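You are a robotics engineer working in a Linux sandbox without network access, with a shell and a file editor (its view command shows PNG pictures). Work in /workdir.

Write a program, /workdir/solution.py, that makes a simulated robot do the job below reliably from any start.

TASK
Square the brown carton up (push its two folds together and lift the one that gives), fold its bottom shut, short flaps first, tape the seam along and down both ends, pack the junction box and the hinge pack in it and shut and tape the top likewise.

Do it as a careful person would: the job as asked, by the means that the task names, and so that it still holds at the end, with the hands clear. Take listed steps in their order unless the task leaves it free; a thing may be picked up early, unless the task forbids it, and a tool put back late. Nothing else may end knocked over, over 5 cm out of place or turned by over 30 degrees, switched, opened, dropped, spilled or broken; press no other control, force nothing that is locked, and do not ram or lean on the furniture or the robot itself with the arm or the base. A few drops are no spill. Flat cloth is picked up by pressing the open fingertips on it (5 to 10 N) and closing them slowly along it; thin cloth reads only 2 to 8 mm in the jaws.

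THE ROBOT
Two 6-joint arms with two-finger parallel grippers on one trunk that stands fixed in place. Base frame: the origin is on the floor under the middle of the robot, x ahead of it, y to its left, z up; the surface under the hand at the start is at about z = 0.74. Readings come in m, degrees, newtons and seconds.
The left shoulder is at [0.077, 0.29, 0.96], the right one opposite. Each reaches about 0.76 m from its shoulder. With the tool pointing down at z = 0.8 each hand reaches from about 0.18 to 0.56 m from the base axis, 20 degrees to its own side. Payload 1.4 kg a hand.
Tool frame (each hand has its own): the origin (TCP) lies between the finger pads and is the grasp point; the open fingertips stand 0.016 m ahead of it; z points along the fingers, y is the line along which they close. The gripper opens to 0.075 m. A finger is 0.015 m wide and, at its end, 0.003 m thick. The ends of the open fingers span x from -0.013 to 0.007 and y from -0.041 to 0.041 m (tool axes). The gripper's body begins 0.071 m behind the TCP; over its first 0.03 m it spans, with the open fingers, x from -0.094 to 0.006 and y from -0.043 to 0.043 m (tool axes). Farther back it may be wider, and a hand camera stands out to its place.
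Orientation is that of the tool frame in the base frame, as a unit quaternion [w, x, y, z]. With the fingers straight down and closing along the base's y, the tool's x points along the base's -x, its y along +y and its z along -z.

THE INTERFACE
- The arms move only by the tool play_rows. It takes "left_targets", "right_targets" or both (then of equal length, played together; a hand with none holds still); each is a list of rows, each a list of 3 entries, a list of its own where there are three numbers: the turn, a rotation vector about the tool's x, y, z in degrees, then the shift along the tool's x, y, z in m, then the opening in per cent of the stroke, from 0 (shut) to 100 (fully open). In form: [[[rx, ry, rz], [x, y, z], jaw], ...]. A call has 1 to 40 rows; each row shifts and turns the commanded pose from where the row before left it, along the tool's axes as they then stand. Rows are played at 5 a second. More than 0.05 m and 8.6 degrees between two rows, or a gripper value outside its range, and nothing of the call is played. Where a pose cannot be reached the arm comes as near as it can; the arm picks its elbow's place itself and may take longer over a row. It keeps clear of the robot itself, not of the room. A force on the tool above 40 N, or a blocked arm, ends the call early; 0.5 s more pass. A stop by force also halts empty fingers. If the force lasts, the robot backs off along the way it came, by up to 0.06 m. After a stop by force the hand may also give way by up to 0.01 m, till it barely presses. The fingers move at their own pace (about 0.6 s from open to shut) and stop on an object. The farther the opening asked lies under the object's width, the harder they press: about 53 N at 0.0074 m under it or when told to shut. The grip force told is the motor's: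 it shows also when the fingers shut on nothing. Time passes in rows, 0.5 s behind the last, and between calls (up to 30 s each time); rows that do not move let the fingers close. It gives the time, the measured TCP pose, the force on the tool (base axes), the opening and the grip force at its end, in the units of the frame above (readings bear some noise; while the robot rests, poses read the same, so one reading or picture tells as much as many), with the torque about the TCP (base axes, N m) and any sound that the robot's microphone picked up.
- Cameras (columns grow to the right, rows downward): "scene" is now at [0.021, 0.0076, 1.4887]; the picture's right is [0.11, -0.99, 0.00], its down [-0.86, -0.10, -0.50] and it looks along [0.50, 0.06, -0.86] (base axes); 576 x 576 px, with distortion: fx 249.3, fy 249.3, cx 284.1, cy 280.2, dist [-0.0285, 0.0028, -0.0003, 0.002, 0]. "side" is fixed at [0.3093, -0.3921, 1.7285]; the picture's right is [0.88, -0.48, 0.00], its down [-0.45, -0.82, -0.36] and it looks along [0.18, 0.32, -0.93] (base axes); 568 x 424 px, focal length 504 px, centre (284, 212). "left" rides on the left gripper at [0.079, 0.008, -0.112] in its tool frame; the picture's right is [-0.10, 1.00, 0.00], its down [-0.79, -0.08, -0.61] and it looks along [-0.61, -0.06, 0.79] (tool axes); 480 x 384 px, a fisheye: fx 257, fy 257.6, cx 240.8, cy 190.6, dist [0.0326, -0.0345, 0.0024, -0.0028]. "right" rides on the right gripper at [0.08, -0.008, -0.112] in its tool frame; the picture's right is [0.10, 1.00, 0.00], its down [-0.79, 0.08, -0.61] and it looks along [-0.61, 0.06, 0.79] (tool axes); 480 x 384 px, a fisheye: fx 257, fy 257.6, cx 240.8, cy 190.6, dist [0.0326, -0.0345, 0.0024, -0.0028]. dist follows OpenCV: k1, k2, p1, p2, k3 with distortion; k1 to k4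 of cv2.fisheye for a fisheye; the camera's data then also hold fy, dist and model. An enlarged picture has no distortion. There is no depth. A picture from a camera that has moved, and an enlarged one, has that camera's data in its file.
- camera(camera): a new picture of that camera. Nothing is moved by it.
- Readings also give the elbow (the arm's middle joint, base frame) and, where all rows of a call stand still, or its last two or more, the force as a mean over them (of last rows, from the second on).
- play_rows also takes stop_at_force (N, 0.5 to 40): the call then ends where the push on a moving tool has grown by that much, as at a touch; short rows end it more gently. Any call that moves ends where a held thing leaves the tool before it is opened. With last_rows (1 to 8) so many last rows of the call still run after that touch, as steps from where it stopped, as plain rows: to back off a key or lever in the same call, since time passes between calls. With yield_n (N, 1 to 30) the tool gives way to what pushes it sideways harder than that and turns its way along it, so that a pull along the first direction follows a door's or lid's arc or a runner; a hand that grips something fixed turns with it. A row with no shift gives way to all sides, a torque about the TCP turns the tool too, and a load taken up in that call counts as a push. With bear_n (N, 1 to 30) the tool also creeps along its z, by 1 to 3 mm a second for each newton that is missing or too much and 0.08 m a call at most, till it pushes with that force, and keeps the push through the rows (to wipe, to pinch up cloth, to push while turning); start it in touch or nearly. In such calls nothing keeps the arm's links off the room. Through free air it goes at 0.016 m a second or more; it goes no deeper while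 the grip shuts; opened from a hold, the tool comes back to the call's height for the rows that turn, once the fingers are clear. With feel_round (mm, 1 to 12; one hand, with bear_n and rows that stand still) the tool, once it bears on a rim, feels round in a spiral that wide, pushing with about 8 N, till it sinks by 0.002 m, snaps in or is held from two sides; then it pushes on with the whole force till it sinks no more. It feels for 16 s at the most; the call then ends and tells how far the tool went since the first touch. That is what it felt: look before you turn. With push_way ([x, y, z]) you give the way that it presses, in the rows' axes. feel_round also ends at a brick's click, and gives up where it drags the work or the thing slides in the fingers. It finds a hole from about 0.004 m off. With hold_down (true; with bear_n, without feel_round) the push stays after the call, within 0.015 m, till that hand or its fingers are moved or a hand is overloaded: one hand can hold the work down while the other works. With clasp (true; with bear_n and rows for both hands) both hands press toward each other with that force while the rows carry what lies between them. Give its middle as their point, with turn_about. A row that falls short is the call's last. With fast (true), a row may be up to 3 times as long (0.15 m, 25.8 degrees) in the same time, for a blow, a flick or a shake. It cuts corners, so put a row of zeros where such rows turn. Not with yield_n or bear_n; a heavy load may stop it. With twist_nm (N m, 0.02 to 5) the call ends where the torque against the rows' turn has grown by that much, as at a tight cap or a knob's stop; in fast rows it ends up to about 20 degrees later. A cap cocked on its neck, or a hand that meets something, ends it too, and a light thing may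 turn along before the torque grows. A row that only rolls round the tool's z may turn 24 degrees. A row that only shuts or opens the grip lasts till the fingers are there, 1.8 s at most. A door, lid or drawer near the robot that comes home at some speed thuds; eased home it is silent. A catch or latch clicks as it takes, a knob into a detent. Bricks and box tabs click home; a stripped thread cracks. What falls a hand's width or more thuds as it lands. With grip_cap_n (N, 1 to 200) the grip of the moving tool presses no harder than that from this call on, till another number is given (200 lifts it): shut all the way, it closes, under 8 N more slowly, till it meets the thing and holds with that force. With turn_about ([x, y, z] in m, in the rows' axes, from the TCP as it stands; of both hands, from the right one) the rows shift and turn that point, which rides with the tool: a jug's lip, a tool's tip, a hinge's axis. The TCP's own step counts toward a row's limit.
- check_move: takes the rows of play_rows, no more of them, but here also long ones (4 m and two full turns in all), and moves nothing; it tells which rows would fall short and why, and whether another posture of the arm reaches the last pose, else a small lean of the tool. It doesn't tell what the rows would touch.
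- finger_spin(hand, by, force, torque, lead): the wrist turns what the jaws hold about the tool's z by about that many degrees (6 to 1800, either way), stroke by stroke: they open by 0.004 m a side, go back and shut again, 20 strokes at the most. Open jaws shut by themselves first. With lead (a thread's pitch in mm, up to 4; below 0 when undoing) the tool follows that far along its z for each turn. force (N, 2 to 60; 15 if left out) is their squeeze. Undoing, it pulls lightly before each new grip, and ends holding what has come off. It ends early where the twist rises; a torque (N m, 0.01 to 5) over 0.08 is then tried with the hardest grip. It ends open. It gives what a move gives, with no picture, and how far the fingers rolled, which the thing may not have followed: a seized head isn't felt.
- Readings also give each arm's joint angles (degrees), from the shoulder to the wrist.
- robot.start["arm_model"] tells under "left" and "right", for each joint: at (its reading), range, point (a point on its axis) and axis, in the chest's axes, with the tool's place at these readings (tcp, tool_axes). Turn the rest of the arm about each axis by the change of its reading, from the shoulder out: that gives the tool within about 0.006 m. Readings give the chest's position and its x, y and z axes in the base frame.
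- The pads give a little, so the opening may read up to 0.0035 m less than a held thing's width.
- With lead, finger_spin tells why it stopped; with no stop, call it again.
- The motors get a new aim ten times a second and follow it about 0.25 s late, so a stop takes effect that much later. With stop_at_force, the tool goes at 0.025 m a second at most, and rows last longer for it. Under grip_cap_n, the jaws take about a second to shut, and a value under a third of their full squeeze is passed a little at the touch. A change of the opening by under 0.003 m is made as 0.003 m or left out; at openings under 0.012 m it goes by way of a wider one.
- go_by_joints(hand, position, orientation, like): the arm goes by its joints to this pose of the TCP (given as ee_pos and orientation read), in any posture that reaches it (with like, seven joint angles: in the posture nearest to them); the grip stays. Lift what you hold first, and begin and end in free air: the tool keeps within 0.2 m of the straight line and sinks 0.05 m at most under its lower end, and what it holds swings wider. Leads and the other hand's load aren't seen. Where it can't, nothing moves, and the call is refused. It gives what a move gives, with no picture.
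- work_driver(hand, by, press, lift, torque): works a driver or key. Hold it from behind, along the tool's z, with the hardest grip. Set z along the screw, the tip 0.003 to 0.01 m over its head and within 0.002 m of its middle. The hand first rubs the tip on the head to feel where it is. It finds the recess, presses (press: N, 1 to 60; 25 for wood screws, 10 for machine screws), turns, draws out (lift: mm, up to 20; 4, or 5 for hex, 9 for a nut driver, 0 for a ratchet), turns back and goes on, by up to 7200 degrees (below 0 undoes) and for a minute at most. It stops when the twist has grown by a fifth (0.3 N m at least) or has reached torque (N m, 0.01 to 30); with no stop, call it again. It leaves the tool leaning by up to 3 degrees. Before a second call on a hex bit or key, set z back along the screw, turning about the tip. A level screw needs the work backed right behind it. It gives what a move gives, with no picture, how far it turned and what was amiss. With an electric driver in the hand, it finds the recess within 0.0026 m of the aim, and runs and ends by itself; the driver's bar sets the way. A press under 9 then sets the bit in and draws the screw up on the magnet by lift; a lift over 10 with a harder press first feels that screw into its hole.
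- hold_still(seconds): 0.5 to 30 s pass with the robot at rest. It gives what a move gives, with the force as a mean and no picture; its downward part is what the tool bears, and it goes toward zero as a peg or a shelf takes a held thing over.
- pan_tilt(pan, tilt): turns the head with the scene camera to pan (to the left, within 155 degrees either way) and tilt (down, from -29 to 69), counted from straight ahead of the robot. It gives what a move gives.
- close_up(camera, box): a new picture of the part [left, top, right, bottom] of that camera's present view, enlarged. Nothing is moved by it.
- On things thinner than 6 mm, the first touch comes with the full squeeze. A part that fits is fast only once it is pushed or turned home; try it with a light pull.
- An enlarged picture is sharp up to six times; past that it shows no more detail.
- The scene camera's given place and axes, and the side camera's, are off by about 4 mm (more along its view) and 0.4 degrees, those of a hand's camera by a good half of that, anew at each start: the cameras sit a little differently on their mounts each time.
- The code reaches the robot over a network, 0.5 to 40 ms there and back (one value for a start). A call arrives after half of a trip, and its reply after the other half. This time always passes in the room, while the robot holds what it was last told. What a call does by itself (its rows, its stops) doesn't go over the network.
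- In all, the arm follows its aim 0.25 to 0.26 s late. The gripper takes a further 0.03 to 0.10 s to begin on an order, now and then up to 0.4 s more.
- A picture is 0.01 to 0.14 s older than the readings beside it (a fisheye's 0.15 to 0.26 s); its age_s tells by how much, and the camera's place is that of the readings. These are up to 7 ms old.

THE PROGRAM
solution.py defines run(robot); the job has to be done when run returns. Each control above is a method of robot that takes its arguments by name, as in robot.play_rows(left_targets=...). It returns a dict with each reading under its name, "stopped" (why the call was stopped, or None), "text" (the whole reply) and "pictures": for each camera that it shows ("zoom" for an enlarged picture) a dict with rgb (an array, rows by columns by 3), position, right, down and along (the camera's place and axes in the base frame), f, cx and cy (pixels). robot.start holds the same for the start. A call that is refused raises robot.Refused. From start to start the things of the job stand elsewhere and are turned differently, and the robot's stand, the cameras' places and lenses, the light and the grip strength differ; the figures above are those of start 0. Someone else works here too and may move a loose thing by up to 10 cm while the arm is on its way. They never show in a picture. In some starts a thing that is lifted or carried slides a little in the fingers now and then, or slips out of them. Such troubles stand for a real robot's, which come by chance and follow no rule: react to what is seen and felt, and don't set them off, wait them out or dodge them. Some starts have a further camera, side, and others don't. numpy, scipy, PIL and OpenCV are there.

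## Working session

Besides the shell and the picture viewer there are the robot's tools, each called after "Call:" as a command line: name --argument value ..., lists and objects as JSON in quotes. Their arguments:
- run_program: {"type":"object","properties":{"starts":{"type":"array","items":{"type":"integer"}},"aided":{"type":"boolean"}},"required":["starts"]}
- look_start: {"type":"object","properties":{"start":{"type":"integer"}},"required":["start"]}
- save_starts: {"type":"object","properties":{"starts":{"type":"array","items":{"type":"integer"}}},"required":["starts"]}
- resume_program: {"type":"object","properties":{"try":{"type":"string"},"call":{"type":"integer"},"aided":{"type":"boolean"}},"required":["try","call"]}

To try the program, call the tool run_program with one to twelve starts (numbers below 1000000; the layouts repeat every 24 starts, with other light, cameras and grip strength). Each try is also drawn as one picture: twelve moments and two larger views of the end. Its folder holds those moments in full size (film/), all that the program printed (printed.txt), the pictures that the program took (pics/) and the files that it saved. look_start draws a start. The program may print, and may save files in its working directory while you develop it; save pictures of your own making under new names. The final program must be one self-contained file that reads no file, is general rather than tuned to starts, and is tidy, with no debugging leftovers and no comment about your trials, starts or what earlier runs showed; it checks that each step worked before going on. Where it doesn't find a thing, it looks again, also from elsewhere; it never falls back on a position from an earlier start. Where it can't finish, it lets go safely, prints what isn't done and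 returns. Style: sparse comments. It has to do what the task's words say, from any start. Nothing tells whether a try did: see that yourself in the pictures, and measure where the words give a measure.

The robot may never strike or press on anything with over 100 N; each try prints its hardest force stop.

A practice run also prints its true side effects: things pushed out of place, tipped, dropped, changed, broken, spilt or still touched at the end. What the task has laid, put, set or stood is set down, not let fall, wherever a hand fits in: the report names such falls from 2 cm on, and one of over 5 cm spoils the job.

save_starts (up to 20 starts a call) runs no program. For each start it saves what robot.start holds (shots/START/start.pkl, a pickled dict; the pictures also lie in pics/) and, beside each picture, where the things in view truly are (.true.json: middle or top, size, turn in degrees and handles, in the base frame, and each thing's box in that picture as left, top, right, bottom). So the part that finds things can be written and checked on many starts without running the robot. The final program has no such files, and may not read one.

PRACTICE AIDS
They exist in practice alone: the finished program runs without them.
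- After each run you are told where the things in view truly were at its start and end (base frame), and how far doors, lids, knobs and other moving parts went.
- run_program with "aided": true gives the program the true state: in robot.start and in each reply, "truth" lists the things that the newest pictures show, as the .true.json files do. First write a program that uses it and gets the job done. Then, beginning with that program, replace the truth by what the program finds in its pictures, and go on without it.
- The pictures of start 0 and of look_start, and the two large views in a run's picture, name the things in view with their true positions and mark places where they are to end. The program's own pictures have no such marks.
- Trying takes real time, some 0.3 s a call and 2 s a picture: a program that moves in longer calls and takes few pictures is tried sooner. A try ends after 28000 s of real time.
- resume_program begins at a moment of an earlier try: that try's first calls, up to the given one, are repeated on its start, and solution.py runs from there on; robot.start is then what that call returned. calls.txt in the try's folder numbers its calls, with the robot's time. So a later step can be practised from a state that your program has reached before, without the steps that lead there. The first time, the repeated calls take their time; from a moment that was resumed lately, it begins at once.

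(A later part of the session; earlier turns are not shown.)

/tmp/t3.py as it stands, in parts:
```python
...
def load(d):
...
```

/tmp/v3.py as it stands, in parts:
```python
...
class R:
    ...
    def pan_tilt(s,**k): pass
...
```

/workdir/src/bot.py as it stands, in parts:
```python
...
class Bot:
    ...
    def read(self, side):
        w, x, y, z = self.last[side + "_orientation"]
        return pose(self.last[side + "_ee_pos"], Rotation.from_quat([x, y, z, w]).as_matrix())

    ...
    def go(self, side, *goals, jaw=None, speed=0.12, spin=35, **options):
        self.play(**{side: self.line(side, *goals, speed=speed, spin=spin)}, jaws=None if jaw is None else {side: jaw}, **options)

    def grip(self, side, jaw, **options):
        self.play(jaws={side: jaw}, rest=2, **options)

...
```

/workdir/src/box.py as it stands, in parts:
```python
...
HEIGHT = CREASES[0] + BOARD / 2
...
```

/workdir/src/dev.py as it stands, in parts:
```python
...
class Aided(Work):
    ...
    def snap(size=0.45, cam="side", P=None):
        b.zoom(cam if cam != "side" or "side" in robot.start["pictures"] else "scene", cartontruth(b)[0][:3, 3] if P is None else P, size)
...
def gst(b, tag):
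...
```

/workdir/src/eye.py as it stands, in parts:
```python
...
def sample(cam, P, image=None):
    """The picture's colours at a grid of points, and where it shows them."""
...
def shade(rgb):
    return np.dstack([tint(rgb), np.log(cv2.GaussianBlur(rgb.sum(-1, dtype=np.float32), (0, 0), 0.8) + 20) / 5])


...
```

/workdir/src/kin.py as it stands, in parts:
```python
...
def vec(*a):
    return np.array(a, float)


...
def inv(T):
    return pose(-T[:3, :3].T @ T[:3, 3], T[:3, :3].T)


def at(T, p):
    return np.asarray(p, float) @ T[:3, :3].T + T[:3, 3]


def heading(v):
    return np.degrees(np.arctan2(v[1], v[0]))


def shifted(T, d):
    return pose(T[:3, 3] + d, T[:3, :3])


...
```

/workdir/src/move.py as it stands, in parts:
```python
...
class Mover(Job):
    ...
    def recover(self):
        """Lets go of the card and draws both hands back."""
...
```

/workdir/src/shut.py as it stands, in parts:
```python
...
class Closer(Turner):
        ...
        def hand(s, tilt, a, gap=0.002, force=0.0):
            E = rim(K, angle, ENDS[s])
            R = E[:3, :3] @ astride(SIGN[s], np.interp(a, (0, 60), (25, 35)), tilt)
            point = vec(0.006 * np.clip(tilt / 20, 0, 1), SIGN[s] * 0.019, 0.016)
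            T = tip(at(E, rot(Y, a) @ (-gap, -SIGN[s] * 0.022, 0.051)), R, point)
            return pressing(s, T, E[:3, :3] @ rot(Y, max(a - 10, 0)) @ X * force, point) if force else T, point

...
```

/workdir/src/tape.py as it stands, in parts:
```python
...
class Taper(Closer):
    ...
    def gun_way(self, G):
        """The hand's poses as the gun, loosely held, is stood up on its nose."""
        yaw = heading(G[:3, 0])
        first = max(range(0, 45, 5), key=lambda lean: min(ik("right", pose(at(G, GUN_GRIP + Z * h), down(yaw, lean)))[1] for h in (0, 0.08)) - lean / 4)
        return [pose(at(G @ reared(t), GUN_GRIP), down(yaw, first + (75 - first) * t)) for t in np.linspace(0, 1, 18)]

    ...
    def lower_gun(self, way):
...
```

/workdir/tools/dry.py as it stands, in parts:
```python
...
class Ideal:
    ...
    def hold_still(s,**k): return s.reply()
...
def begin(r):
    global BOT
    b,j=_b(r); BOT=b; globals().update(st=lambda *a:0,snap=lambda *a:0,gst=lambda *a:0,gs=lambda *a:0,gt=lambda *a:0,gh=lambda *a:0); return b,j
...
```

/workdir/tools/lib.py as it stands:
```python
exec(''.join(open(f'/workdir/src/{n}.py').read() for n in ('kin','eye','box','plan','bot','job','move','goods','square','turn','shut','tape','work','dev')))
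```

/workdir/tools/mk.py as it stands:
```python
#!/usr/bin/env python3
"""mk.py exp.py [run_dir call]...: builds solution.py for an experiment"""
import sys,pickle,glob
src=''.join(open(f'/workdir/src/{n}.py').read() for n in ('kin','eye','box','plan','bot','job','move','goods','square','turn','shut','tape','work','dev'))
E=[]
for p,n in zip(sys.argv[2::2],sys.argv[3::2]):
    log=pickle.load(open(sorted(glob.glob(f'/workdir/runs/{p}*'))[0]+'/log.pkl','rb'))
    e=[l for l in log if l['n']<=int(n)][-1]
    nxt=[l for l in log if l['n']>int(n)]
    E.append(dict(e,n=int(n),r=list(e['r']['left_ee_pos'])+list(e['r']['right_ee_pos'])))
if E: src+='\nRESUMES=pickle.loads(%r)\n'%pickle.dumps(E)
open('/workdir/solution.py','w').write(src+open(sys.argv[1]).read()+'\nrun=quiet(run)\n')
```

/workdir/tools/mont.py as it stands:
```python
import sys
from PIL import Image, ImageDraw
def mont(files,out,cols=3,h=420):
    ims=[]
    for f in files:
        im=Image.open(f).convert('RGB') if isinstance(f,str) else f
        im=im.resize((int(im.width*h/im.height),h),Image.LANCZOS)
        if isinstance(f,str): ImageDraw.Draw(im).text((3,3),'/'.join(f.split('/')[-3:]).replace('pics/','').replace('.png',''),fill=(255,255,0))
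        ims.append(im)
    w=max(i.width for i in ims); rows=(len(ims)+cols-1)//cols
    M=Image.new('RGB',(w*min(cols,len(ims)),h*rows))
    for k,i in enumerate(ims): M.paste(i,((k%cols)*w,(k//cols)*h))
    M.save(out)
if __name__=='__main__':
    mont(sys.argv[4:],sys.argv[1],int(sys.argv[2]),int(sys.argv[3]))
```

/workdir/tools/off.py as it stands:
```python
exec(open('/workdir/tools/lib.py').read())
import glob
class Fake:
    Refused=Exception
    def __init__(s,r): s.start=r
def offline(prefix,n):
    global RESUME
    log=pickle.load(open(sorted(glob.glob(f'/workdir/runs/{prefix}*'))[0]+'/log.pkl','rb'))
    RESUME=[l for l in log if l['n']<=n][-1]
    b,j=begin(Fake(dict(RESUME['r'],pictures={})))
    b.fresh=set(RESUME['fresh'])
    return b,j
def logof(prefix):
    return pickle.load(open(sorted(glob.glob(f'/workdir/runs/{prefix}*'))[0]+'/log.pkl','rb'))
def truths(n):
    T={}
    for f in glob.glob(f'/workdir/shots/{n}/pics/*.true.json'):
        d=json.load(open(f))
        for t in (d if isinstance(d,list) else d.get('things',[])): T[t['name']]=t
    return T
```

```bash
cd /workdir && cat > /tmp/a.py <<'E'
exec(open('/workdir/tools/off.py').read())
for pre in ('113_start16','113_start8','113_start6','113_start0','105_start6','106_start1'):
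    L=logof(pre)
    for i,l in enumerate(L):
        r=l['r']
        if r.get('stopped') and 'left the tool' in r['stopped']:
            print('==',pre,l['n'],r['stopped'][:40])
            s='right' if 'right' in r['stopped'] else 'left'
            for m in L[i-3:i+2]:
                q=m['r']; print('  ',m['n'],round(q['clock'],1),np.round(q[s+'_ee_pos'],3),q[s+'_opening'],q[s+'_finger_force'],q[s+'_force'],[x for x in q['text'].split('\n') if 'heard' in x])
E
python3 /tmp/a.py
```

```text
== 113_start16 274 stopped in row 10 (right hand): the held
   270 480.6 [ 0.546 -0.651  0.957] 0.022 15.2 [-4.8, 3.3, -2.0] []
   272 481.8 [ 0.546 -0.651  0.958] 0.0218 51.0 [-5.1, 4.3, -3.0] []
   273 483.6 [ 0.552 -0.653  1.064] 0.0218 50.7 [0.7, 0.6, -5.0] []
   274 486.6 [ 0.467 -0.36   1.166] 0.0 39.6 [-2.7, 2.7, -3.1] ['heard: thud, thud']
   275 487.4 [ 0.467 -0.361  1.165] 0.0 39.4 [-2.2, 3.0, -2.1] []
== 113_start8 242 stopped in row 3 (right hand): the held 
   239 394.5 [ 0.357 -0.27   1.03 ] 0.0219 55.0 [2.0, -0.7, -2.0] []
   240 396.4 [ 0.353 -0.29   1.156] 0.0219 55.1 [-1.7, 2.0, -7.6] ['heard: snap']
   241 399.9 [ 0.591 -0.291  1.068] 0.0219 54.8 [0.3, -0.2, -2.2] []
   242 401.9 [ 0.601 -0.292  1.044] 0.0 42.5 [0.5, -0.2, 0.5] []
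   243 402.7 [ 0.601 -0.292  1.044] 0.0 42.8 [0.0, -0.5, -0.4] []
== 113_start6 84 stopped in row 5 (left hand): the held t
   81 140.4 [0.512 0.014 0.772] 0.075 0.2 [0.9, 0.4, 1.4] []
   82 143.4 [0.513 0.012 0.772] 0.0495 15.6 [0.7, -0.1, 2.1] []
   83 144.5 [0.51  0.014 0.798] 0.0495 15.4 [0.8, 0.4, -4.9] []
   84 147.3 [0.527 0.022 0.863] 0.0211 0.0 [-0.5, 0.5, 0.2] []
   85 148.1 [0.527 0.022 0.864] 0.0107 0.1 [0.4, 0.9, 0.2] []
== 113_start6 303 stopped in row 8 (right hand): the held 
   300 532.7 [ 0.358 -0.627  0.763] 0.0599 0.1 [0.7, -0.5, 0.7] []
   301 536.5 [ 0.36  -0.63   0.762] 0.022 15.0 [-1.0, 0.4, 0.9] []
   302 537.8 [ 0.359 -0.63   0.789] 0.022 14.7 [2.3, -4.0, -3.7] []
   303 540.6 [ 0.409 -0.646  0.9  ] 0.0052 0.1 [-0.3, -0.7, 0.6] []
   304 541.4 [ 0.41  -0.646  0.9  ] 0.0001 0.1 [0.3, -0.3, -0.5] []
== 113_start0 403 stopped in row 4 (left hand): the held t
   400 690.1 [0.487 0.008 0.819] 0.0536 15.1 [-5.2, 3.0, -0.5] []
   401 691.7 [0.497 0.003 0.814] 0.0533 14.9 [-8.6, 5.2, 5.6] []
   402 692.9 [0.498 0.004 0.808] 0.0634 6.1 [-3.3, 3.0, 5.8] []
   403 694.9 [0.481 0.015 0.816] 0.0624 0.3 [0.9, -0.8, -0.6] []
   404 695.7 [0.482 0.015 0.815] 0.0624 0.9 [0.6, -0.8, 0.1] []
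== 105_start6 83 stopped in row 3 (left hand): the held t
   79 136.7 [0.517 0.014 0.822] 0.075 0.1 [-3.8, 1.3, 0.7] []
   81 138.1 [0.516 0.014 0.772] 0.075 0.0 [1.2, -0.8, 1.6] []
   82 141.0 [0.518 0.013 0.772] 0.0497 15.2 [0.0, 0.3, 1.8] []
   83 143.3 [0.519 0.009 0.814] 0.0307 0.2 [-0.2, 0.0, -0.5] []
   84 143.9 [0.52  0.009 0.814] 0.0199 0.0 [-0.6, 0.6, 0.1] []
== 105_start6 84 stopped (left hand): the held thing left
   81 138.1 [0.516 0.014 0.772] 0.075 0.0 [1.2, -0.8, 1.6] []
   82 141.0 [0.518 0.013 0.772] 0.0497 15.2 [0.0, 0.3, 1.8] []
   83 143.3 [0.519 0.009 0.814] 0.0307 0.2 [-0.2, 0.0, -0.5] []
   84 143.9 [0.52  0.009 0.814] 0.0199 0.0 [-0.6, 0.6, 0.1] []
   85 144.7 [0.52  0.01  0.814] 0.0108 0.0 [0.0, -0.2, -0.8] []
== 106_start1 370 stopped in row 9 (right hand): the held 
   367 605.2 [ 0.65  -0.474  0.839] 0.06 0.1 [-6.1, 2.8, 0.0] []
   368 607.0 [ 0.649 -0.474  0.769] 0.06 0.1 [0.7, -0.7, 1.6] []
   369 610.8 [ 0.653 -0.477  0.77 ] 0.022 2.4 [1.6, -0.7, 2.4] []
   370 614.0 [ 0.684 -0.476  0.878] 0.0 8.1 [0.3, -0.5, 0.0] []
   371 614.8 [ 0.684 -0.476  0.878] 0.0 8.9 [-0.1, 0.1, 0.1] []
```

```bash
cd /workdir && cat > /tmp/a.py <<'E'
exec(open('/workdir/tools/off.py').read())
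for pre in ('113_start16','113_start8','113_start6'):
    L=logof(pre); last=None
    print(pre, 'bench', L[-1]['job']['bench'][:3,3], heading(L[-1]['job']['bench'][:3,0]))
    for i,l in enumerate(L):
        g=l['truth'].get('red tape gun')
        if g and 'red tape gun' in l['fresh'] and (i<2 or (l['r'].get('stopped') and 'left the' in l['r']['stopped']) or any(m['r'].get('stopped') and 'left the' in m['r']['stopped'] for m in L[max(0,i-2):i+3])):
            print('  ',l['n'],g['centre'],g['handles'][0],g['yaw'],g['tilt'])
E
python3 /tmp/a.py; ls runs/113_start8/pics | tail -12; python3 tools/mont.py v/a.png 3 420 $(ls runs/113_start8/pics/*zoom.png | tail -3)
```

```text
113_start16 bench [0.4502 0.282  0.7365] -7.598151206970216
   7 [0.53, -0.618, 0.77] [0.437, -0.639, 0.77] 2.0 0
   272 [0.62, -0.628, 0.875] [0.563, -0.649, 0.949] 3.0 52
   273 [0.628, -0.633, 0.982] [0.569, -0.653, 1.054] 2.0 51
113_start8 bench [0.1411 0.4957 0.744 ] 13.885753631591797
   7 [0.572, -0.28, 0.774] [0.497, -0.338, 0.774] 27.0 0
   240 [0.4, -0.208, 1.104] [0.365, -0.286, 1.145] 65.0 89
   241 [0.647, -0.245, 0.977] [0.605, -0.286, 1.052] 27.0 54
   242 [0.486, -0.152, 0.772] [0.393, -0.171, 0.767] 22.0 177
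   243 [0.486, -0.152, 0.772] [0.393, -0.171, 0.767] 22.0 177
   244 [0.486, -0.152, 0.772] [0.393, -0.171, 0.767] 22.0 177
113_start6 bench [0.4745 0.3458 0.7363] -13.352087974548342
   7 [0.457, -0.625, 0.773] [0.362, -0.62, 0.773] -14.0 0
   82 [0.457, -0.625, 0.773] [0.362, -0.62, 0.773] -14.0 0
   83 [0.457, -0.625, 0.773] [0.362, -0.62, 0.773] -14.0 0
   84 [0.457, -0.625, 0.773] [0.362, -0.62, 0.773] -14.0 0
   85 [0.457, -0.625, 0.773] [0.362, -0.62, 0.773] -14.0 0
   86 [0.457, -0.625, 0.773] [0.362, -0.62, 0.773] -14.0 0
   301 [0.46, -0.636, 0.773] [0.365, -0.632, 0.773] -13.0 0
   302 [0.458, -0.637, 0.789] [0.364, -0.632, 0.8] -13.0 6
   303 [0.46, -0.678, 0.773] [0.365, -0.69, 0.773] -4.0 0
   304 [0.46, -0.678, 0.773] [0.365, -0.69, 0.773] -4.0 0
   305 [0.46, -0.678, 0.773] [0.365, -0.69, 0.773] -4.0 0
300_zoom.json
300_zoom.png
305_zoom.json
305_zoom.png
308_zoom.json
308_zoom.png
310_zoom.json
310_zoom.png
311_zoom.json
311_zoom.png
317_zoom.json
317_zoom.png
```

View /workdir/v/a.png

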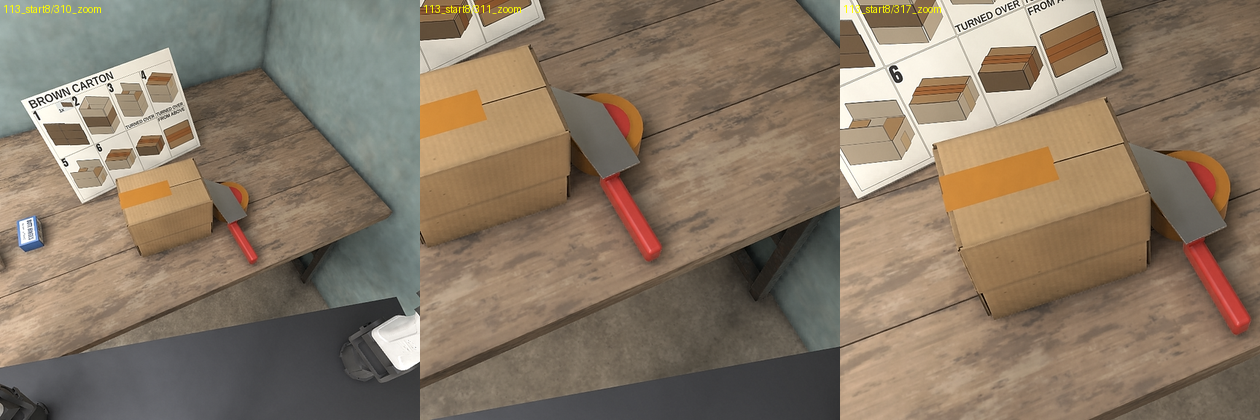

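```bash
cd /workdir && cat > /tmp/a.py <<'E'
exec(open('/workdir/tools/off.py').read())
for pre,a,bb in (('113_start16',270,274),('113_start8',195,242),('113_start1',190,250)):
    L=logof(pre); b,j=offline(pre,a); out=[]
    for l in L:
        if a<=l['n']<=bb and 'red tape gun' in l['fresh'] and l['job'].get('H') is not None:
            b.last=l['r']; g=l['truth']['red tape gun']
            out.append((l['n'],(at(inv(b.hand('right')),g['handles'][0])*1000).round().astype(int).tolist(),(at(inv(b.hand('right')),g['centre'])*1000).round().astype(int).tolist()))
    print(pre,out[:3],out[-4:])
E
python3 /tmp/a.py; python3 - <<'E'
import json,glob
for f in glob.glob('/workdir/shots/0/pics/*scene.true.json'):
    d=json.load(open(f))
    for t in (d if isinstance(d,list) else d['things']):
        if 'gun' in t['name']: print(t)
E
```

```text
113_start16 [(272, [-8, -3, 16], [47, 16, 92]), (273, [-5, -4, 16], [49, 14, 92])] [(272, [-8, -3, 16], [47, 16, 92]), (273, [-5, -4, 16], [49, 14, 92])]
113_start8 [(196, [-4, -4, 13], [53, 12, 88]), (197, [-3, -5, 14], [54, 12, 89]), (198, [-5, 3, 13], [52, 21, 88])] [(239, [-5, 3, 13], [51, 19, 89]), (240, [-5, 3, 13], [51, 20, 88]), (241, [-2, -4, 17], [55, 12, 92]), (242, [264, 222, -88], [247, 196, 1])]
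113_start1 [(190, [-6, 7, 16], [51, 24, 90]), (192, [-8, 4, 16], [50, 21, 90]), (193, [-6, 8, 15], [51, 26, 90])] [(229, [-7, 5, 17], [49, 21, 92]), (230, [-7, -2, 18], [50, 14, 92]), (231, [-7, -2, 19], [51, 14, 92]), (232, [-8, -1, 18], [49, 15, 92])]
{'name': 'red tape gun', 'centre': [0.483, -0.47, 0.769], 'size': [0.307, 0.125, 0.058], 'yaw': -24.0, 'tilt': 0, 'foot_top_z': [0.74, 0.798], 'handles': [[0.391, -0.448, 0.769]], 'box': [421, 251, 472, 325]}
```

```bash
cd /workdir && cat > exp/e62.py <<'E'
def run(robot):
    b,j=begin(robot)
    try:
        way=j.gun_way(shifted(j.gun_place,j.astray))
        b.go("right", shifted(way[-1], Z * 0.03))
        gst(b,"low")
        b.go("right", way[-1], speed=0.03, rest=1); j.lower_gun(way)
    except Halt as e: print('HALT',e); print(b.truth["red tape gun"]); j.recover()
    snap(0.9,"scene")
E
python3 tools/mk.py exp/e62.py 113_start8 241
```

```text
(no output)
```

Call:
resume_program --try "113_start8" --call 241 --aided true

```text
start 8: the program ran to its end; ended at 411 s after 10 calls; force stops 0; side effects: none; picture: runs/114_start8/film.png
truly, at the start (base frame, m): brown carton middle [0.415, 0.121, 0.746], turned -33.0 degrees; junction box middle [0.337, 0.323, 0.766], turned -11.0 degrees; brown carton inside top [0.393, 0.088, 0.818], turned -33.0 degrees; hinge pack middle [0.438, 0.363, 0.762], turned -83.0 degrees; brown carton left bottom flap middle [0.347, 0.073, 0.753], turned to 0.0 degrees (shut 90.0, open 0.0); brown carton front bottom flap middle [0.37, 0.053, 0.746], turned to 0.0 degrees (shut 90.0, open 0.0); brown carton left wall middle [0.389, 0.137, 0.753], turned to 2.0 degrees (shut 90.0, open 0.0); brown carton back bottom flap middle [0.486, -0.024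, 0.755], turned to 0.0 degrees (shut 90.0, open 0.0); brown carton left top flap middle [0.432, 0.202, 0.753], turned to 0.0 degrees (shut 90.0, open 0.0); brown carton back wall middle [0.531, 0.044, 0.755], turned to 178.0 degrees (shut 90.0, open 0.0); brown carton front top flap middle [0.459, 0.189, 0.746], turned to 0.0 degrees (shut 90.0, open 0.0); brown carton back top flap middle [0.576, 0.111, 0.755], turned to 0.0 degrees (shut 90.0, open 0.0)
truly, at the end (base frame, m): brown carton middle [0.398, 0.03, 0.861], turned -109.0 degrees; junction box middle [0.466, 0.508, 0.766], turned 28.0 degrees; brown carton inside top [0.466, 0.006, 0.901], turned -109.0 degrees; hinge pack middle [0.522, 0.405, 0.762], turned -168.0 degrees; brown carton left bottom flap middle [0.487, 0.068, 0.903], turned to 90.0 degrees (shut 90.0, open 0.0); brown carton front bottom flap middle [0.432, 0.018, 0.907], turned to 90.2 degrees (shut 90.0, open 0.0); brown carton left wall middle [0.499, 0.102, 0.861], turned to 89.3 degrees (shut 90.0, open 0.0); brown carton back bottom flap middle [0.5, -0.007, 0.907], turned to 90.3 degrees (shut 90.0, open 0.0); brown carton right wall middle [0.433, -0.091, 0.861], turned to 89.3 degrees (shut 90.0, open 0.0); brown carton right bottom flap middle [0.445, -0.057, 0.903], turned to 90.2 degrees (shut 90.0, open 0.0); brown carton left top flap middle [0.499, 0.103, 0.784], turned to -1.1 degrees (shut 90.0, open 0.0); brown carton front top flap middle [0.399, 0.029, 0.78], turned to 0.9 degrees (shut 90.0, open 0.0); brown carton back wall middle [0.534, -0.018, 0.861], turned to 90.7 degrees (shut 90.0, open 0.0); brown carton right top flap middle [0.433, -0.09, 0.784], turned to 1.1 degrees (shut 90.0, open 0.0); red tape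 gun middle [0.521, -0.161, 0.772], turned 6.0 degrees; brown carton back top flap middle [0.534, -0.018, 0.78], turned to 0.5 degrees (shut 90.0, open 0.0)
truly, parts that move: brown carton left bottom flap turns from 90 (shut) to 0 (open) degrees: 0 at the start, 0 to 96.8 on the way, 90 at the end; brown carton front bottom flap turns from 90 (shut) to 0 (open) degrees: 0 at the start, 0 to 90.2 on the way, 90.2 at the end; brown carton left wall turns from 90 (shut) to 0 (open) degrees: 2 at the start, 2 to 135 on the way, 89.3 at the end; brown carton back bottom flap turns from 90 (shut) to 0 (open) degrees: 0 at the start, -37 to 90.4 on the way, 90.3 at the end; brown carton left top flap turns from 90 (shut) to 0 (open) degrees: 0 at the start, -3.1 to 0 on the way, -1.1 at the end; brown carton back wall turns from 90 (shut) to 0 (open) degrees: 178 at the start, 45 to 178 on the way, 90.7 at the end; brown carton front top flap turns from 90 (shut) to 0 (open) degrees: 0 at the start, -0.2 to 3.8 on the way, 0.9 at the end; brown carton back top flap turns from 90 (shut) to 0 (open) degrees: 0 at the start, -3.2 to 1.4 on the way, 0.5 at the end
```

```bash
cd /workdir && cat runs/114_start8/out.txt | cut -c1-600; cat > exp/e62.py <<'E'
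def run(robot):
    b,j=begin(robot)
    try:
        snap(0.9,"scene",vec(0.6,-0.25,0.85))
        robot.hold_still(seconds=3)
        snap(0.9,"scene",vec(0.6,-0.25,0.85)); print(b.truth["red tape gun"])
        b.grip("right",60); print(b.truth["red tape gun"])
    except Halt as e: print('HALT',e); print(b.truth["red tape gun"]); j.recover()
    snap(0.9,"scene",vec(0.6,-0.25,0.85))
    robot.pan_tilt(pan=120,tilt=0)
E
python3 tools/mk.py exp/e62.py 113_start8 241
```

```text
*thud !! stopped stopped in row 3 (right hand): the held thing left the tool; the commanded pose is now the
HALT stopped in row 3 (right hand): the held thing left the tool; the commanded pose is now the measured one
{'name': 'red tape gun', 'centre': [0.523, -0.163, 0.772], 'size': [0.307, 0.125, 0.058], 'yaw': 7.0, 'tilt': 175, 'foot_top_z': [0.73, 0.814], 'handles': [[0.428, -0.157, 0.766]]}
```

Call:
resume_program --try "113_start8" --call 241 --aided true

```text
start 8: the program ran to its end; ended at 408 s after 7 calls; force stops 0; side effects: carton back bottom is still touched; carton front bottom is still touched; picture: runs/115_start8/film.png
truly, at the start (base frame, m): brown carton middle [0.415, 0.121, 0.746], turned -33.0 degrees; junction box middle [0.337, 0.323, 0.766], turned -11.0 degrees; brown carton inside top [0.393, 0.088, 0.818], turned -33.0 degrees; hinge pack middle [0.438, 0.363, 0.762], turned -83.0 degrees; brown carton left bottom flap middle [0.347, 0.073, 0.753], turned to 0.0 degrees (shut 90.0, open 0.0); brown carton front bottom flap middle [0.37, 0.053, 0.746], turned to 0.0 degrees (shut 90.0, open 0.0); brown carton left wall middle [0.389, 0.137, 0.753], turned to 2.0 degrees (shut 90.0, open 0.0); brown carton back bottom flap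 middle [0.486, -0.024, 0.755], turned to 0.0 degrees (shut 90.0, open 0.0); brown carton left top flap middle [0.432, 0.202, 0.753], turned to 0.0 degrees (shut 90.0, open 0.0); brown carton back wall middle [0.531, 0.044, 0.755], turned to 178.0 degrees (shut 90.0, open 0.0); brown carton front top flap middle [0.459, 0.189, 0.746], turned to 0.0 degrees (shut 90.0, open 0.0); brown carton back top flap middle [0.576, 0.111, 0.755], turned to 0.0 degrees (shut 90.0, open 0.0)
truly, at the end (base frame, m): brown carton middle [0.398, 0.03, 0.861], turned -109.0 degrees; junction box middle [0.466, 0.508, 0.766], turned 28.0 degrees; brown carton inside top [0.466, 0.006, 0.901], turned -109.0 degrees; hinge pack middle [0.522, 0.405, 0.762], turned -168.0 degrees; brown carton left bottom flap middle [0.487, 0.068, 0.903], turned to 90.0 degrees (shut 90.0, open 0.0); brown carton front bottom flap middle [0.432, 0.018, 0.907], turned to 90.2 degrees (shut 90.0, open 0.0); brown carton back bottom flap middle [0.5, -0.007, 0.906], turned to 90.3 degrees (shut 90.0, open 0.0); brown carton left wall middle [0.499, 0.102, 0.861], turned to 89.3 degrees (shut 90.0, open 0.0); brown carton right bottom flap middle [0.445, -0.057, 0.903], turned to 90.2 degrees (shut 90.0, open 0.0); brown carton back wall middle [0.534, -0.018, 0.861], turned to 90.7 degrees (shut 90.0, open 0.0); brown carton right wall middle [0.433, -0.091, 0.861], turned to 89.3 degrees (shut 90.0, open 0.0); brown carton left top flap middle [0.499, 0.103, 0.784], turned to -1.1 degrees (shut 90.0, open 0.0); brown carton front top flap middle [0.399, 0.029, 0.78], turned to 0.9 degrees (shut 90.0, open 0.0); brown carton right top flap middle [0.433, -0.09, 0.784], turned to 1.1 degrees (shut 90.0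, open 0.0); red tape gun middle [0.574, -0.18, 0.772], turned -2.0 degrees; leaflet middle [0.786, 0.125, 0.877], turned -65.0 degrees
truly, parts that move: brown carton left bottom flap turns from 90 (shut) to 0 (open) degrees: 0 at the start, 0 to 90 on the way, 90 at the end; brown carton front bottom flap turns from 90 (shut) to 0 (open) degrees: 0 at the start, 0 to 90.2 on the way, 90.2 at the end; brown carton left wall turns from 90 (shut) to 0 (open) degrees: 2 at the start, 2 to 89.3 on the way, 89.3 at the end; brown carton back bottom flap turns from 90 (shut) to 0 (open) degrees: 0 at the start, 0 to 90.3 on the way, 90.3 at the end; brown carton left top flap turns from 90 (shut) to 0 (open) degrees: 0 at the start, -1.1 to 0 on the way, -1.1 at the end; brown carton back wall turns from 90 (shut) to 0 (open) degrees: 178 at the start, 90.7 to 178 on the way, 90.7 at the end; brown carton front top flap turns from 90 (shut) to 0 (open) degrees: 0 at the start, 0 to 0.9 on the way, 0.9 at the end; brown carton back top flap turns from 90 (shut) to 0 (open) degrees: 0 at the start, 0 to 0.5 on the way, 0.5 at the end
```

```bash
cd /workdir && cat runs/115_start8/out.txt | cut -c1-600; python3 tools/mont.py v/a.png 3 420 $(ls runs/115_start8/pics/*zoom.png | tail -3)
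```

```text
{'name': 'red tape gun', 'centre': [0.646, -0.247, 0.981], 'size': [0.307, 0.125, 0.058], 'yaw': 27.0, 'tilt': 53, 'foot_top_z': [0.841, 1.122], 'handles': [[0.604, -0.287, 1.056]]}
*thud {'name': 'red tape gun', 'centre': [0.574, -0.181, 0.772], 'size': [0.307, 0.125, 0.058], 'yaw': -2.0, 'tilt': 174, 'foot_top_z': [0.73, 0.814], 'handles': [[0.482, -0.16, 0.766]]}
```

View /workdir/v/a.png

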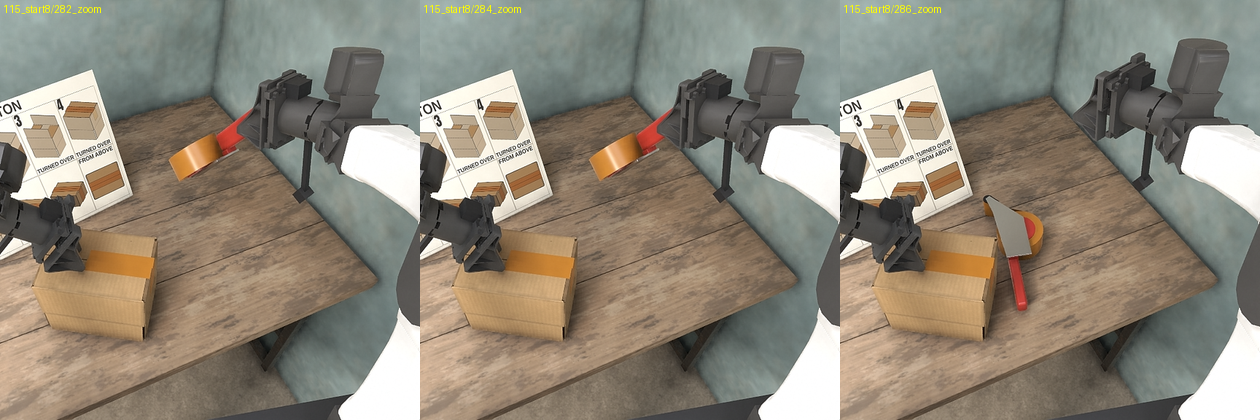

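```bash
cd /workdir && grep -n "taped\|tab" runs/113_start6/out.txt | cut -c1-20 | head; grep -m1 -n "rip" runs/113_start6/out.txt | cut -c1-900; grep -n -B3 -A3 "flap is not" runs/113_start0/out.txt | cut -c1-200; cat src/kin.py | grep -n "^def \|^[A-Z]"; grep -n "close_up" runs/113_start6/calls.txt | tail -3; ls runs/113_start6/pics | tail -4; python3 tools/mont.py v/a.png 3 420 $(ls runs/113_start6/pics/*zoom.png | tail -3)
```

```text
34:122 table 44 3.6 
114:(6 11 11 | 4 -14
119:taped 0.68
132:taped 0.68
145:(5 13 8 | 5 -13 
150:taped 0.7
163:(5 13 11 | 4 -14
168:taped 0.68
114:(6 11 11 | 4 -14 5)<13,4>(7 12 10 | 3 -6 5)*rip <-1,1>(-15 13 3 | 1 -5 0)<-1,3>(-18 11 -1 | -3 -4 -3)<0,1>(-7 13 2 | -6 -4 2)*rip <-0,-0>(11 12 3 | -2 -4 3)<0,-0>(25 12 2 | -2 -4 2)*rip <0,-1>(40 12 1 | 1 -5 1)*rip <-1,-1>(55 12 -1 | 1 -5 -1)*rip <0,-0>(67 13 -4 | 1 -5 -3)*rip <-0,-0>(83 12 -4 | 2 -5 -4)(95 12 -3 | 1 -6 -4)(97 13 0 | 3 -2 0)(128 11 -2 | 3 -5 -2)(125 -21 1 | -1 -1 4)(117 -16 -1 | -4 5 1)(117 -19 -4 | -1 2 -1)(118 -22 -2 | -1 0 0)(118 -23 0 | -1 -1 2)*rip (115 -23 0 | -2 0 3)(117 -20 1 | -4 -2 4)*rip (116 -14 0 | -3 -3 3)(116 -11 1 | -3 -2 3)(116 -16 -3 | -3 3 0)*rip (116 -27 -4 | -3 2 -1)(118 -38 -5 | -3 3 -2)*rip (118 -46 -4 | -3 2 -2)(116 -54 -4 | -3 0 -2)(118 -54 -8 | 0 2 -5)*snap tab 4
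34-112 in K539,-60,815 ypr-84,0,-1 a90 R26,-133,69 F-3,0,-2 o51
35-113 raised K548,-68,813 ypr-80,0,0 a90 R22,-35,156 F-3,0,-1 o51
36-114 pinch R22,-37,154 F-4,0,-1 o0
37:!! recover the flap is not in the hand
38-[120] see [ 0.554 -0.07 ] 100 err [ 5 -2 -6] [0 0 0] a 90/90 f [ 0 0 -19 0]/[ 0 0 -19 0]
39-stand 0.68 right (0.025, -45, 1) -16.0
40-122 in K595,-52,815 ypr-80,0,-2 a87 R35,-134,68 F-4,1,0 o49
41-123 raised K642,-41,861 ypr-82,-1,-30 a86 R39,-116,58 F-5,0,0 o49
42-124 pinch K633,-43,852 ypr-81,0,-25 a86 R37,-105,79 F-4,0,-1 o0
43:!! recover the flap is not in the hand
44-[130] see [ 0.571 -0.056] 98 err [ 2 -3 -7] [0 0 0] a 96/96 f [ 0 0 -19 0]/[ 0 0 -19 0]
45-stand 0.7 right (0, -45, 1) -16.0
46-132 in K600,-47,813 ypr-84,0,0 a82 R16,-114,76 F-3,0,0 o49
9:X, Y, Z = np.eye(3)
10:BASE = {"left": np.array([0.06, 0.3, 0.96]), "right": np.array([0.06, -0.3, 0.96])}
11:UPPER, FORE, FORE_BEND, WRIST = 0.264, np.hypot(0.245, 0.06), np.arctan2(0.06, 0.245), 0.074
12:REACH = UPPER + FORE - 0.006
13:TCP = np.array([0.044, 0.0, 0.1663])
14:LOW = np.radians([-148, -88, -64, -88, -88, -118])
15:HIGH = np.radians([148, 118, 85, 88, 88, 118])
16:SLIP = {side: np.zeros(6) for side in BASE}
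17:AMID = np.array([0.4, 0, 0.1])
18:FLANGE = np.array([[0.0, 0, 1], [0, 1, 0], [-1, 0, 0]])
21:def vec(*a):
25:def unit(v):
30:def expm(w):
34:def logm(R):
38:def rot(axis, deg):
42:def pose(p=(0, 0, 0), R=None):
50:def inv(T):
54:def at(T, p):
58:def heading(v):
62:def shifted(T, d):
66:def blend(A, B, t):
71:def frame(z, y):
77:def wrap(deg, period=360):
81:def chain(side, q):
96:def fk(side, q):
100:def ik(side, T):
120:STIFF = vec(75, 75, 75, 9, 9, 9)
121:TIP = vec(0, 0, 0.016)
124:def tip(p, R, point=TIP):
128:def levers(side, q, point):
133:def pressing(side, T, force, point=TIP):
139:def droop(q):
143:def down(yaw=0, lean=0, toward=None):
148:def arc(radius, deg):
455:455 730.8 s close_up
456:456 731.2 s close_up
462:462 737.6 s close_up
506_zoom.json
506_zoom.png
512_zoom.json
512_zoom.png
```

View /workdir/v/a.png

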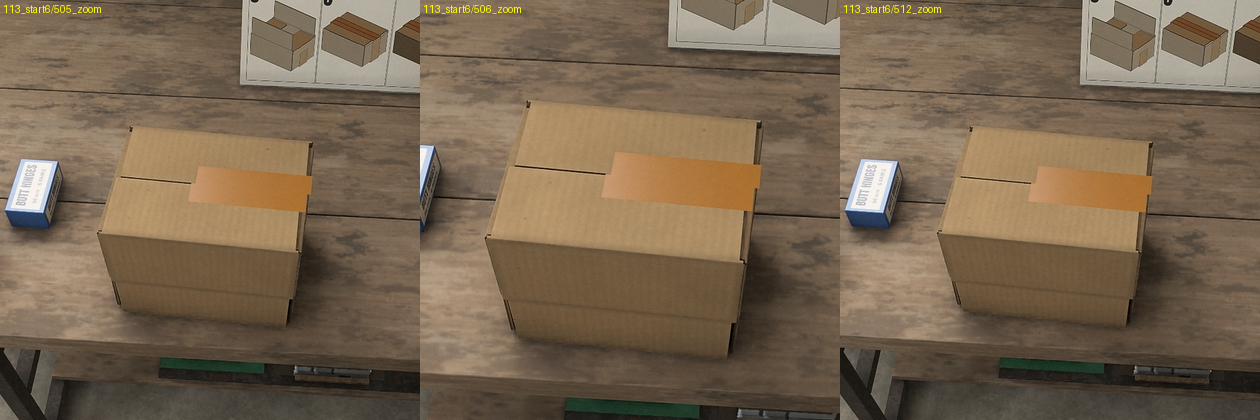

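```bash
cd /workdir && cat > /tmp/a.py <<'E'
exec(open('/workdir/tools/off.py').read())
for d in sorted(glob.glob('/workdir/runs/11[23]_*')):
    out=[]
    for f in sorted(glob.glob(d+'/see*.pkl')):
        D=pickle.load(open(f,'rb')); K,a,fl=D['truth']
        if K[2,1]>0.9 and min(fl[4:])>86:
            cam=D['cam']; sh=shade(cam['rgb'])
            P=at(K,np.array([[(u,HEIGHT,v) for u in np.linspace(0.005,0.09,18)] for v in (-0.048,-0.008,0.008,0.048)]))
            S=sample(cam,P,sh)[0]; ref=np.median(S[[0,3]].reshape(-1,3),0)
            e=S[1:3,:,0]-ref[0]
            out.append(f"{f[-7:-4]}:{e.min():.2f}/{e.max():.2f}")
    print(d[-10:],*out)
E
python3 /tmp/a.py; cat src/turn.py
```

```text
112_start3 179:-0.02/0.00 180:-0.01/0.01 245:0.19/0.22 249:0.19/0.23 252:-0.01/0.20 255:-0.02/0.20 260:-0.01/0.19 261:-0.01/0.19 266:-0.02/0.19 331:0.19/0.22 337:0.15/0.18 340:0.13/0.16 473:-0.01/0.00 538:0.19/0.22 542:0.17/0.22 545:0.18/0.23 548:-0.02/0.20 551:-0.02/0.20 552:-0.02/0.19 557:-0.02/0.19 622:0.19/0.22 625:0.19/0.22
113_start0 194:-0.02/0.01 259:0.20/0.23 263:0.19/0.22 266:-0.01/0.20 269:-0.01/0.19 270:-0.01/0.19 275:-0.01/0.19 340:0.17/0.22 346:0.11/0.22 351:0.17/0.21 354:0.17/0.19
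113_start1 174:-0.00/0.01 239:0.20/0.21 243:0.20/0.22 246:-0.01/0.20 249:-0.00/0.20 250:-0.01/0.20 255:-0.01/0.20 320:0.20/0.21 326:0.19/0.21 331:0.20/0.22 334:0.20/0.21 339:0.17/0.19 342:0.15/0.18 457:-0.01/0.01 522:0.19/0.21 526:0.19/0.21 529:-0.02/0.20 532:-0.00/0.19 533:-0.00/0.20 538:-0.00/0.20 603:0.19/0.21 606:0.19/0.21
13_start16 180:-0.01/0.00 245:0.17/0.21 249:0.16/0.20 252:-0.01/0.17 255:-0.01/0.17 256:-0.01/0.17 261:-0.01/0.17 282:-0.01/0.16 284:-0.01/0.16 289:-0.01/0.16 300:-0.01/0.17
13_start18 174:-0.01/0.01 239:0.20/0.22 243:0.20/0.22 246:-0.01/0.19 249:-0.02/0.20 254:-0.01/0.20 255:-0.01/0.20 260:-0.02/0.20 325:0.19/0.22 331:0.16/0.20 334:0.16/0.18 440:-0.02/0.00 505:0.18/0.23 509:0.16/0.21 512:0.14/0.20 515:-0.02/0.14 520:-0.02/0.19 521:-0.01/0.19 526:-0.01/0.19 591:0.19/0.22 594:0.19/0.22
113_start6 223:-0.01/0.01 288:0.12/0.21 290:0.12/0.21 295:0.12/0.21 311:0.12/0.21 313:0.12/0.22 318:0.12/0.21 383:0.12/0.21 385:0.12/0.21 390:0.12/0.21 455:0.12/0.21 462:0.12/0.21
113_start8 185:-0.02/0.01 250:0.21/0.23 254:0.21/0.22 257:-0.01/0.22 260:-0.02/0.21 261:-0.01/0.21 266:-0.01/0.22 277:-0.00/0.21


CORNERED = -130


class Turner(Squarer):
    """Stands the carton up, turns it and lays it down."""

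    drag = 1.0

    def tip_up(self, K, angle, flaps, spot, yaws):
        """Tips the lying carton up by the upper flap of one end and stands it at a spot."""
        bot = self.bot
        shape = boards(angle, flaps)
        i = max((4, 6), key=lambda i: (K @ shape[4 + i][0])[2, 3])
        facing = heading(-K[:3, 1])
        foot = pose((*at(K, -Y * (HEIGHT if flaps[0] > 45 else CREASES[0] + FLAP))[:2], self.z), rot(Z, facing))
        carton = lambda F, tilt: F @ pose(R=rot(Y, tilt)) @ inv(foot) @ K
        options = [(s, g, k) for s in (-0.05, -0.025, 0, 0.025, 0.05) for g in range(-45, 50, 15) for k in (1, -1)]
        grips = np.array([shape[4 + i][0] @ pose((s, FLAP / 2 - 0.032, 0), frame(rot(Z, g) @ -Y, k * Z)) for s, g, k in options])

        def hands(F, tilt, out=0.0):
            T = carton(F, np.clip(tilt, 30, 62)) @ grips
            T[:, :, 3] = (carton(F, tilt) @ pose(Y * out) @ grips)[:, :, 3]
            return T @ pose(-TIP)

        best = -np.inf,
        for yaw in yaws:
            goal = pose(spot, rot(Z, facing + wrap(yaw + 90 - facing, 180))) @ pose(-X * (SHORT / 2 + BOARD))
            for side in SIDES:
                score = np.min([ease(side, hands(F, tilt, out), self.around(carton(F, tilt), angle, flaps, but=i), 0.04)
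                                for F, tilt, out in ((foot, 0, 0.06), (foot, 0, 0), (foot, 30, 0), (goal, 62, 0), (goal, 90, 0), (goal, 90, 0.05))], 0)
                score = np.minimum(score, 1) - [abs(s) * 4 + abs(g) / 200 + abs(yaw - yaws[0]) / 100 for s, g, _ in options]
                if score.max() > best[0]:
                    best = score.max(), side, score.argmax(), goal
        score, side, n, goal = best; print("stand", round(score, 2), side, options[n], heading(goal[:3, 0]).round())
        hand = lambda *state: hands(*state)[n]
        self.travel(self.around(K, angle, flaps), {side: 66}, **{**REST, side: hand(foot, 0, 0.06)})
        self.carton = carton(goal, 90), angle, bent(flaps, {i: 0})
        bot.go(side, hand(foot, 0), speed=0.06); st("in", side)
        bot.play(**{side: [hand(foot, tilt) for tilt in range(3, 31, 3)]}); st("raised", side)
        bot.grip(side, 0, grip_cap_n=45); st("pinch", side)
        if bot.opening(side) < 0.001:
            raise Stopped("the flap is not in the hand")
        bot.go(side, hand(shifted(foot, Z * 0.025), 30), hand(shifted(goal, Z * 0.025), 62), speed=0.08, spin=25); st("over", side)
        bot.go(side, hand(goal, 62), speed=0.04); st("down", side)
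        bot.grip(side, 30); st("loose", side)
        bot.play(**{side: [hand(goal, tilt) for tilt in range(64, 91, 2)]}, jaws={side: 45}); st("stood", side)
        bot.go(side, hand(goal, 90, 0.05), jaw=60, speed=0.06); st("free", side)
        self.rest()

    def stroke(self, K, angle, flaps, by):
        """Turns the shut carton on the spot with a fingertip on each of two opposite walls."""
        bot, sense = self.bot, np.sign(by)
        yaw = heading(K[:3, 0])
        first = -90 - 14 * sense + wrap(yaw + 90 + 14 * sense, 90)
        by = sense * min(abs(by), 48 - sense * (first + 90))
        out, along = (LONG / 2 + BOARD, 0.04) if abs(wrap(first - yaw, 180)) < 45 else (SHORT / 2 + BOARD, 0.055)
        turns = np.linspace(0, by, 3 + int(abs(by) / 5))
        paths = {}
        for s in SIDES:
            walls = [pose(K[:3, 3], rot(Z, first + t + 180 * (s == "left"))) for t in turns]
            point = lambda n, gap: at(walls[n], (out + gap, sense * along, HEIGHT - 0.025))
            R, score = attitude(s, [(point(n, 0.004), self.around(pose(K[:3, 3], rot(Z, turns[n]) @ K[:3, :3]), angle, flaps)) for n in (0, len(turns) // 2, -1)], like=down(-SIGN[s] * 75, 55)); score < 0.4 and print("!! att", s, round(score, 2))
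            paths[s] = [pressing(s, touch(point(n, gap), walls[n][:3, 0], R), -walls[n][:3, 0] * (0 if gap else self.drag))
                        for n, gap in [(0, 0.022)] + [(n, 0) for n in range(len(turns))] + [(-1, 0.022)]]
        self.travel(self.around(K, angle, flaps), dict.fromkeys(SIDES, 0), **{s: p[0] for s, p in paths.items()}); st("ready", *SIDES)
        bot.play(**{s: bot.line(s, p[1], speed=0.05) + p[2:-1] + p[-2:-1] + bot.line(s, p[-1], start=p[-2]) for s, p in paths.items()}); st(f"turned {yaw + by:.0f}", *SIDES)
        self.carton = nudged(K, vec(0, 0, 0, 0, 0, np.radians(by) * 0.8)), angle, flaps
        return by

    def centre(self, K, angle, flaps, spot, by):
        """Takes the shut carton's left and right corner between the open fingers and slides it to a spot."""
        bot = self.bot
        yaw = wrap(heading(K[:3, 0]) + 90, 180) - 90
        shift = np.r_[spot[:2] - K[:2, 3], 0]
        steps = np.linspace(0, 1, 3 + int(max(abs(by) / 4, np.linalg.norm(shift) / 0.01)))
        paths = {}
        for s in SIDES:
            def hand(t, gap):
                C = pose(K[:3, 3] + t * shift, rot(Z, yaw + t * by + 180 * (s == "left")))
                inward = heading(C[:3, 0]) - 135
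                off = np.clip(wrap(-SIGN[s] * 65 - inward), -16, 16)
                R = down(inward + off, 52)
                p = at(C, (LONG / 2 + BOARD, SHORT / 2 + BOARD, HEIGHT - 0.028)) + rot(Z, inward - off) @ X * 0.0375 - rot(Z, inward) @ X * (gap + 0.004)
                return pressing(s, tip(p, R), rot(Z, inward - 10) @ X * (0 if gap else 1 + self.drag))
            paths[s] = [hand(0, 0.055)] + [hand(t, 0) for t in steps] + [hand(1, 0.065)]
        self.travel(self.around(K, angle, flaps), dict.fromkeys(SIDES, 100), **{s: p[0] for s, p in paths.items()}); st("ready", *SIDES)
        bot.play(**{s: bot.line(s, p[1], speed=0.06) for s, p in paths.items()}); st("clamped", *SIDES)
        bot.play(**{s: p[2:-1] for s, p in paths.items()}, rest=1); st("moved", *SIDES)
        bot.play(**{s: bot.line(s, p[-1], speed=0.08) for s, p in paths.items()}); st(f"centred {yaw + by:.0f} {spot}", *SIDES)
        self.carton = nudged(K, vec(*shift, 0, 0, np.radians(by))), angle, flaps

    def turn(self, spot, by, slack=1.0):
        """Turns the standing carton, and slides it back to the spot while its corners stand right for that."""
        K, angle, flaps = self.carton
        for n in tries(14, "the carton does not turn"):
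            yaw, tried = heading(K[:3, 0]), 0
            away, slant = np.linalg.norm((spot[:2] - K[:2, 3]) / (0.025, 0.045)) > slack + n // 9, wrap(yaw - CORNERED, 180)
            turned = abs(by) < 7 * (slack + n // 9)
            if turned and not away:
                return
            with self.guarded():
                if away and -24 < slant < 32:
                    tried = np.clip(slant + by, -20, 22) - slant
                    self.centre(K, angle, flaps, spot, tried)
                else:
                    tried = self.stroke(K, angle, flaps, -slant if turned else by)
            K, angle, flaps = self.see()
            by -= tried + wrap(heading(K[:3, 0]) - yaw - tried, 180)

    def topple(self, K, angle, flaps):
        """Lays the upside-down carton on its side: the left hand tips it, the right one stops its foot and then lets it down."""
        bot = self.bot
        tall, wide = HEIGHT + CREASES[0] + FLAP, SHORT + 2 * BOARD
        foot = pose((*K[:2, 3], self.z), rot(Z, -90 + wrap(heading(K[:3, 0]), 180))) @ pose(X * wide / 2)
        tilted = lambda a: foot @ pose(R=rot(Y, a))
        solids = lambda a: self.around(tilted(a) @ inv(foot) @ K, angle, flaps)
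        spots = dict(push=(vec(-wide, 0, tall - 0.025), -X), stop=(vec(0, 0, 0.006), X), catch=(vec(-0.095, 0, tall), Z))
        place = lambda name, a, gap: at(tilted(a), spots[name][0] + spots[name][1] * gap)
        L, _ = attitude("left", [(place("push", a, 0.004), solids(a)) for a in (0, 45)], like=down(-70, 55))
        R, score = attitude("right", [(place("stop", 0, 0.004), solids(20))], like=down(70, 58) @ rot(Z, -90))
        level = np.array([rot(tilted(68)[:3, 2], spin) @ down(heading(-foot[:3, 0]), lean) for spin in (0, -15, 15, -30, 30, -45, 45) for lean in (45, 35, 25)])
        C, score = attitude("right", [(place("catch", a, 0.01), solids(a)) for a in (40, 75)], 0.05, like=level[0], among=level); print("catch", round(score, 2))
        finger = lambda name, a, gap=0.0: touch(place(name, a, gap), tilted(a)[:3, :3] @ spots[name][1], dict(push=L, stop=R, catch=C)[name])
        self.travel(solids(0), dict.fromkeys(SIDES, 0), left=finger("push", 0, 0.025), right=shifted(finger("stop", 0, 0.025), Z * 0.02))
        bot.play(left=bot.line("left", finger("push", 0, 0.008), speed=0.05), right=bot.line("right", finger("stop", 0, 0.015), finger("stop", 0, 0.004), speed=0.05)); st("ready", *SIDES)
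        self.carton = tilted(90) @ inv(foot) @ K, angle, flaps
        bot.play(left=[finger("push", a) for a in range(0, 23, 2)]); st("tilted", *SIDES)
        out = shifted(finger("stop", 0, 0.11), Z * 0.04)
        bot.go("right", out)
        bot.go("right", shifted(out, Z * 0.19), shifted(finger("catch", 60), Z * 0.05), finger("catch", 42, 0.008), jaw=66); st("catch", *SIDES)
        bot.play(left=[finger("push", a) for a in range(24, 45, 2)]); st("tipped", *SIDES)
        for r in (range(42, 60, 3), range(60, 76, 3)):
            bot.play(left=bot.line("left", finger("push", 44, 0.04)), right=[finger("catch", a) for a in r]); st("down", *SIDES)
        bot.go("right", shifted(finger("catch", 75), foot[:3, 0] * 0.08 + Z * 0.01)); st("free", *SIDES)
        self.rest()

    def turn_to(self, spot, yaw, slack=1.0):
        self.turn(spot, wrap(yaw - heading(self.carton[0][:3, 0]), 180), slack)

    def upright(self):
        return self.carton[0][2, 1] > 0.7

    def stand(self, spot, yaws):
        """Stands the lying carton up, with the end on top that counted as its bottom."""
        self.carton = upended(*self.carton)
        for _ in tries(4, "the carton does not stand up"):
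            lying = self.carton
            with self.guarded():
                self.tip_up(*lying, spot, yaws)
            self.see(self.carton, lying)
            if self.upright():
                return

    def lay_down(self):
        for _ in tries(4, "the carton does not lie down"):
            self.turn_to(self.spot + Y * 0.05, -177)
            standing = self.carton
            with self.guarded():
                self.topple(*standing)
            self.see(self.carton, standing)
            if not self.upright():
                return
```

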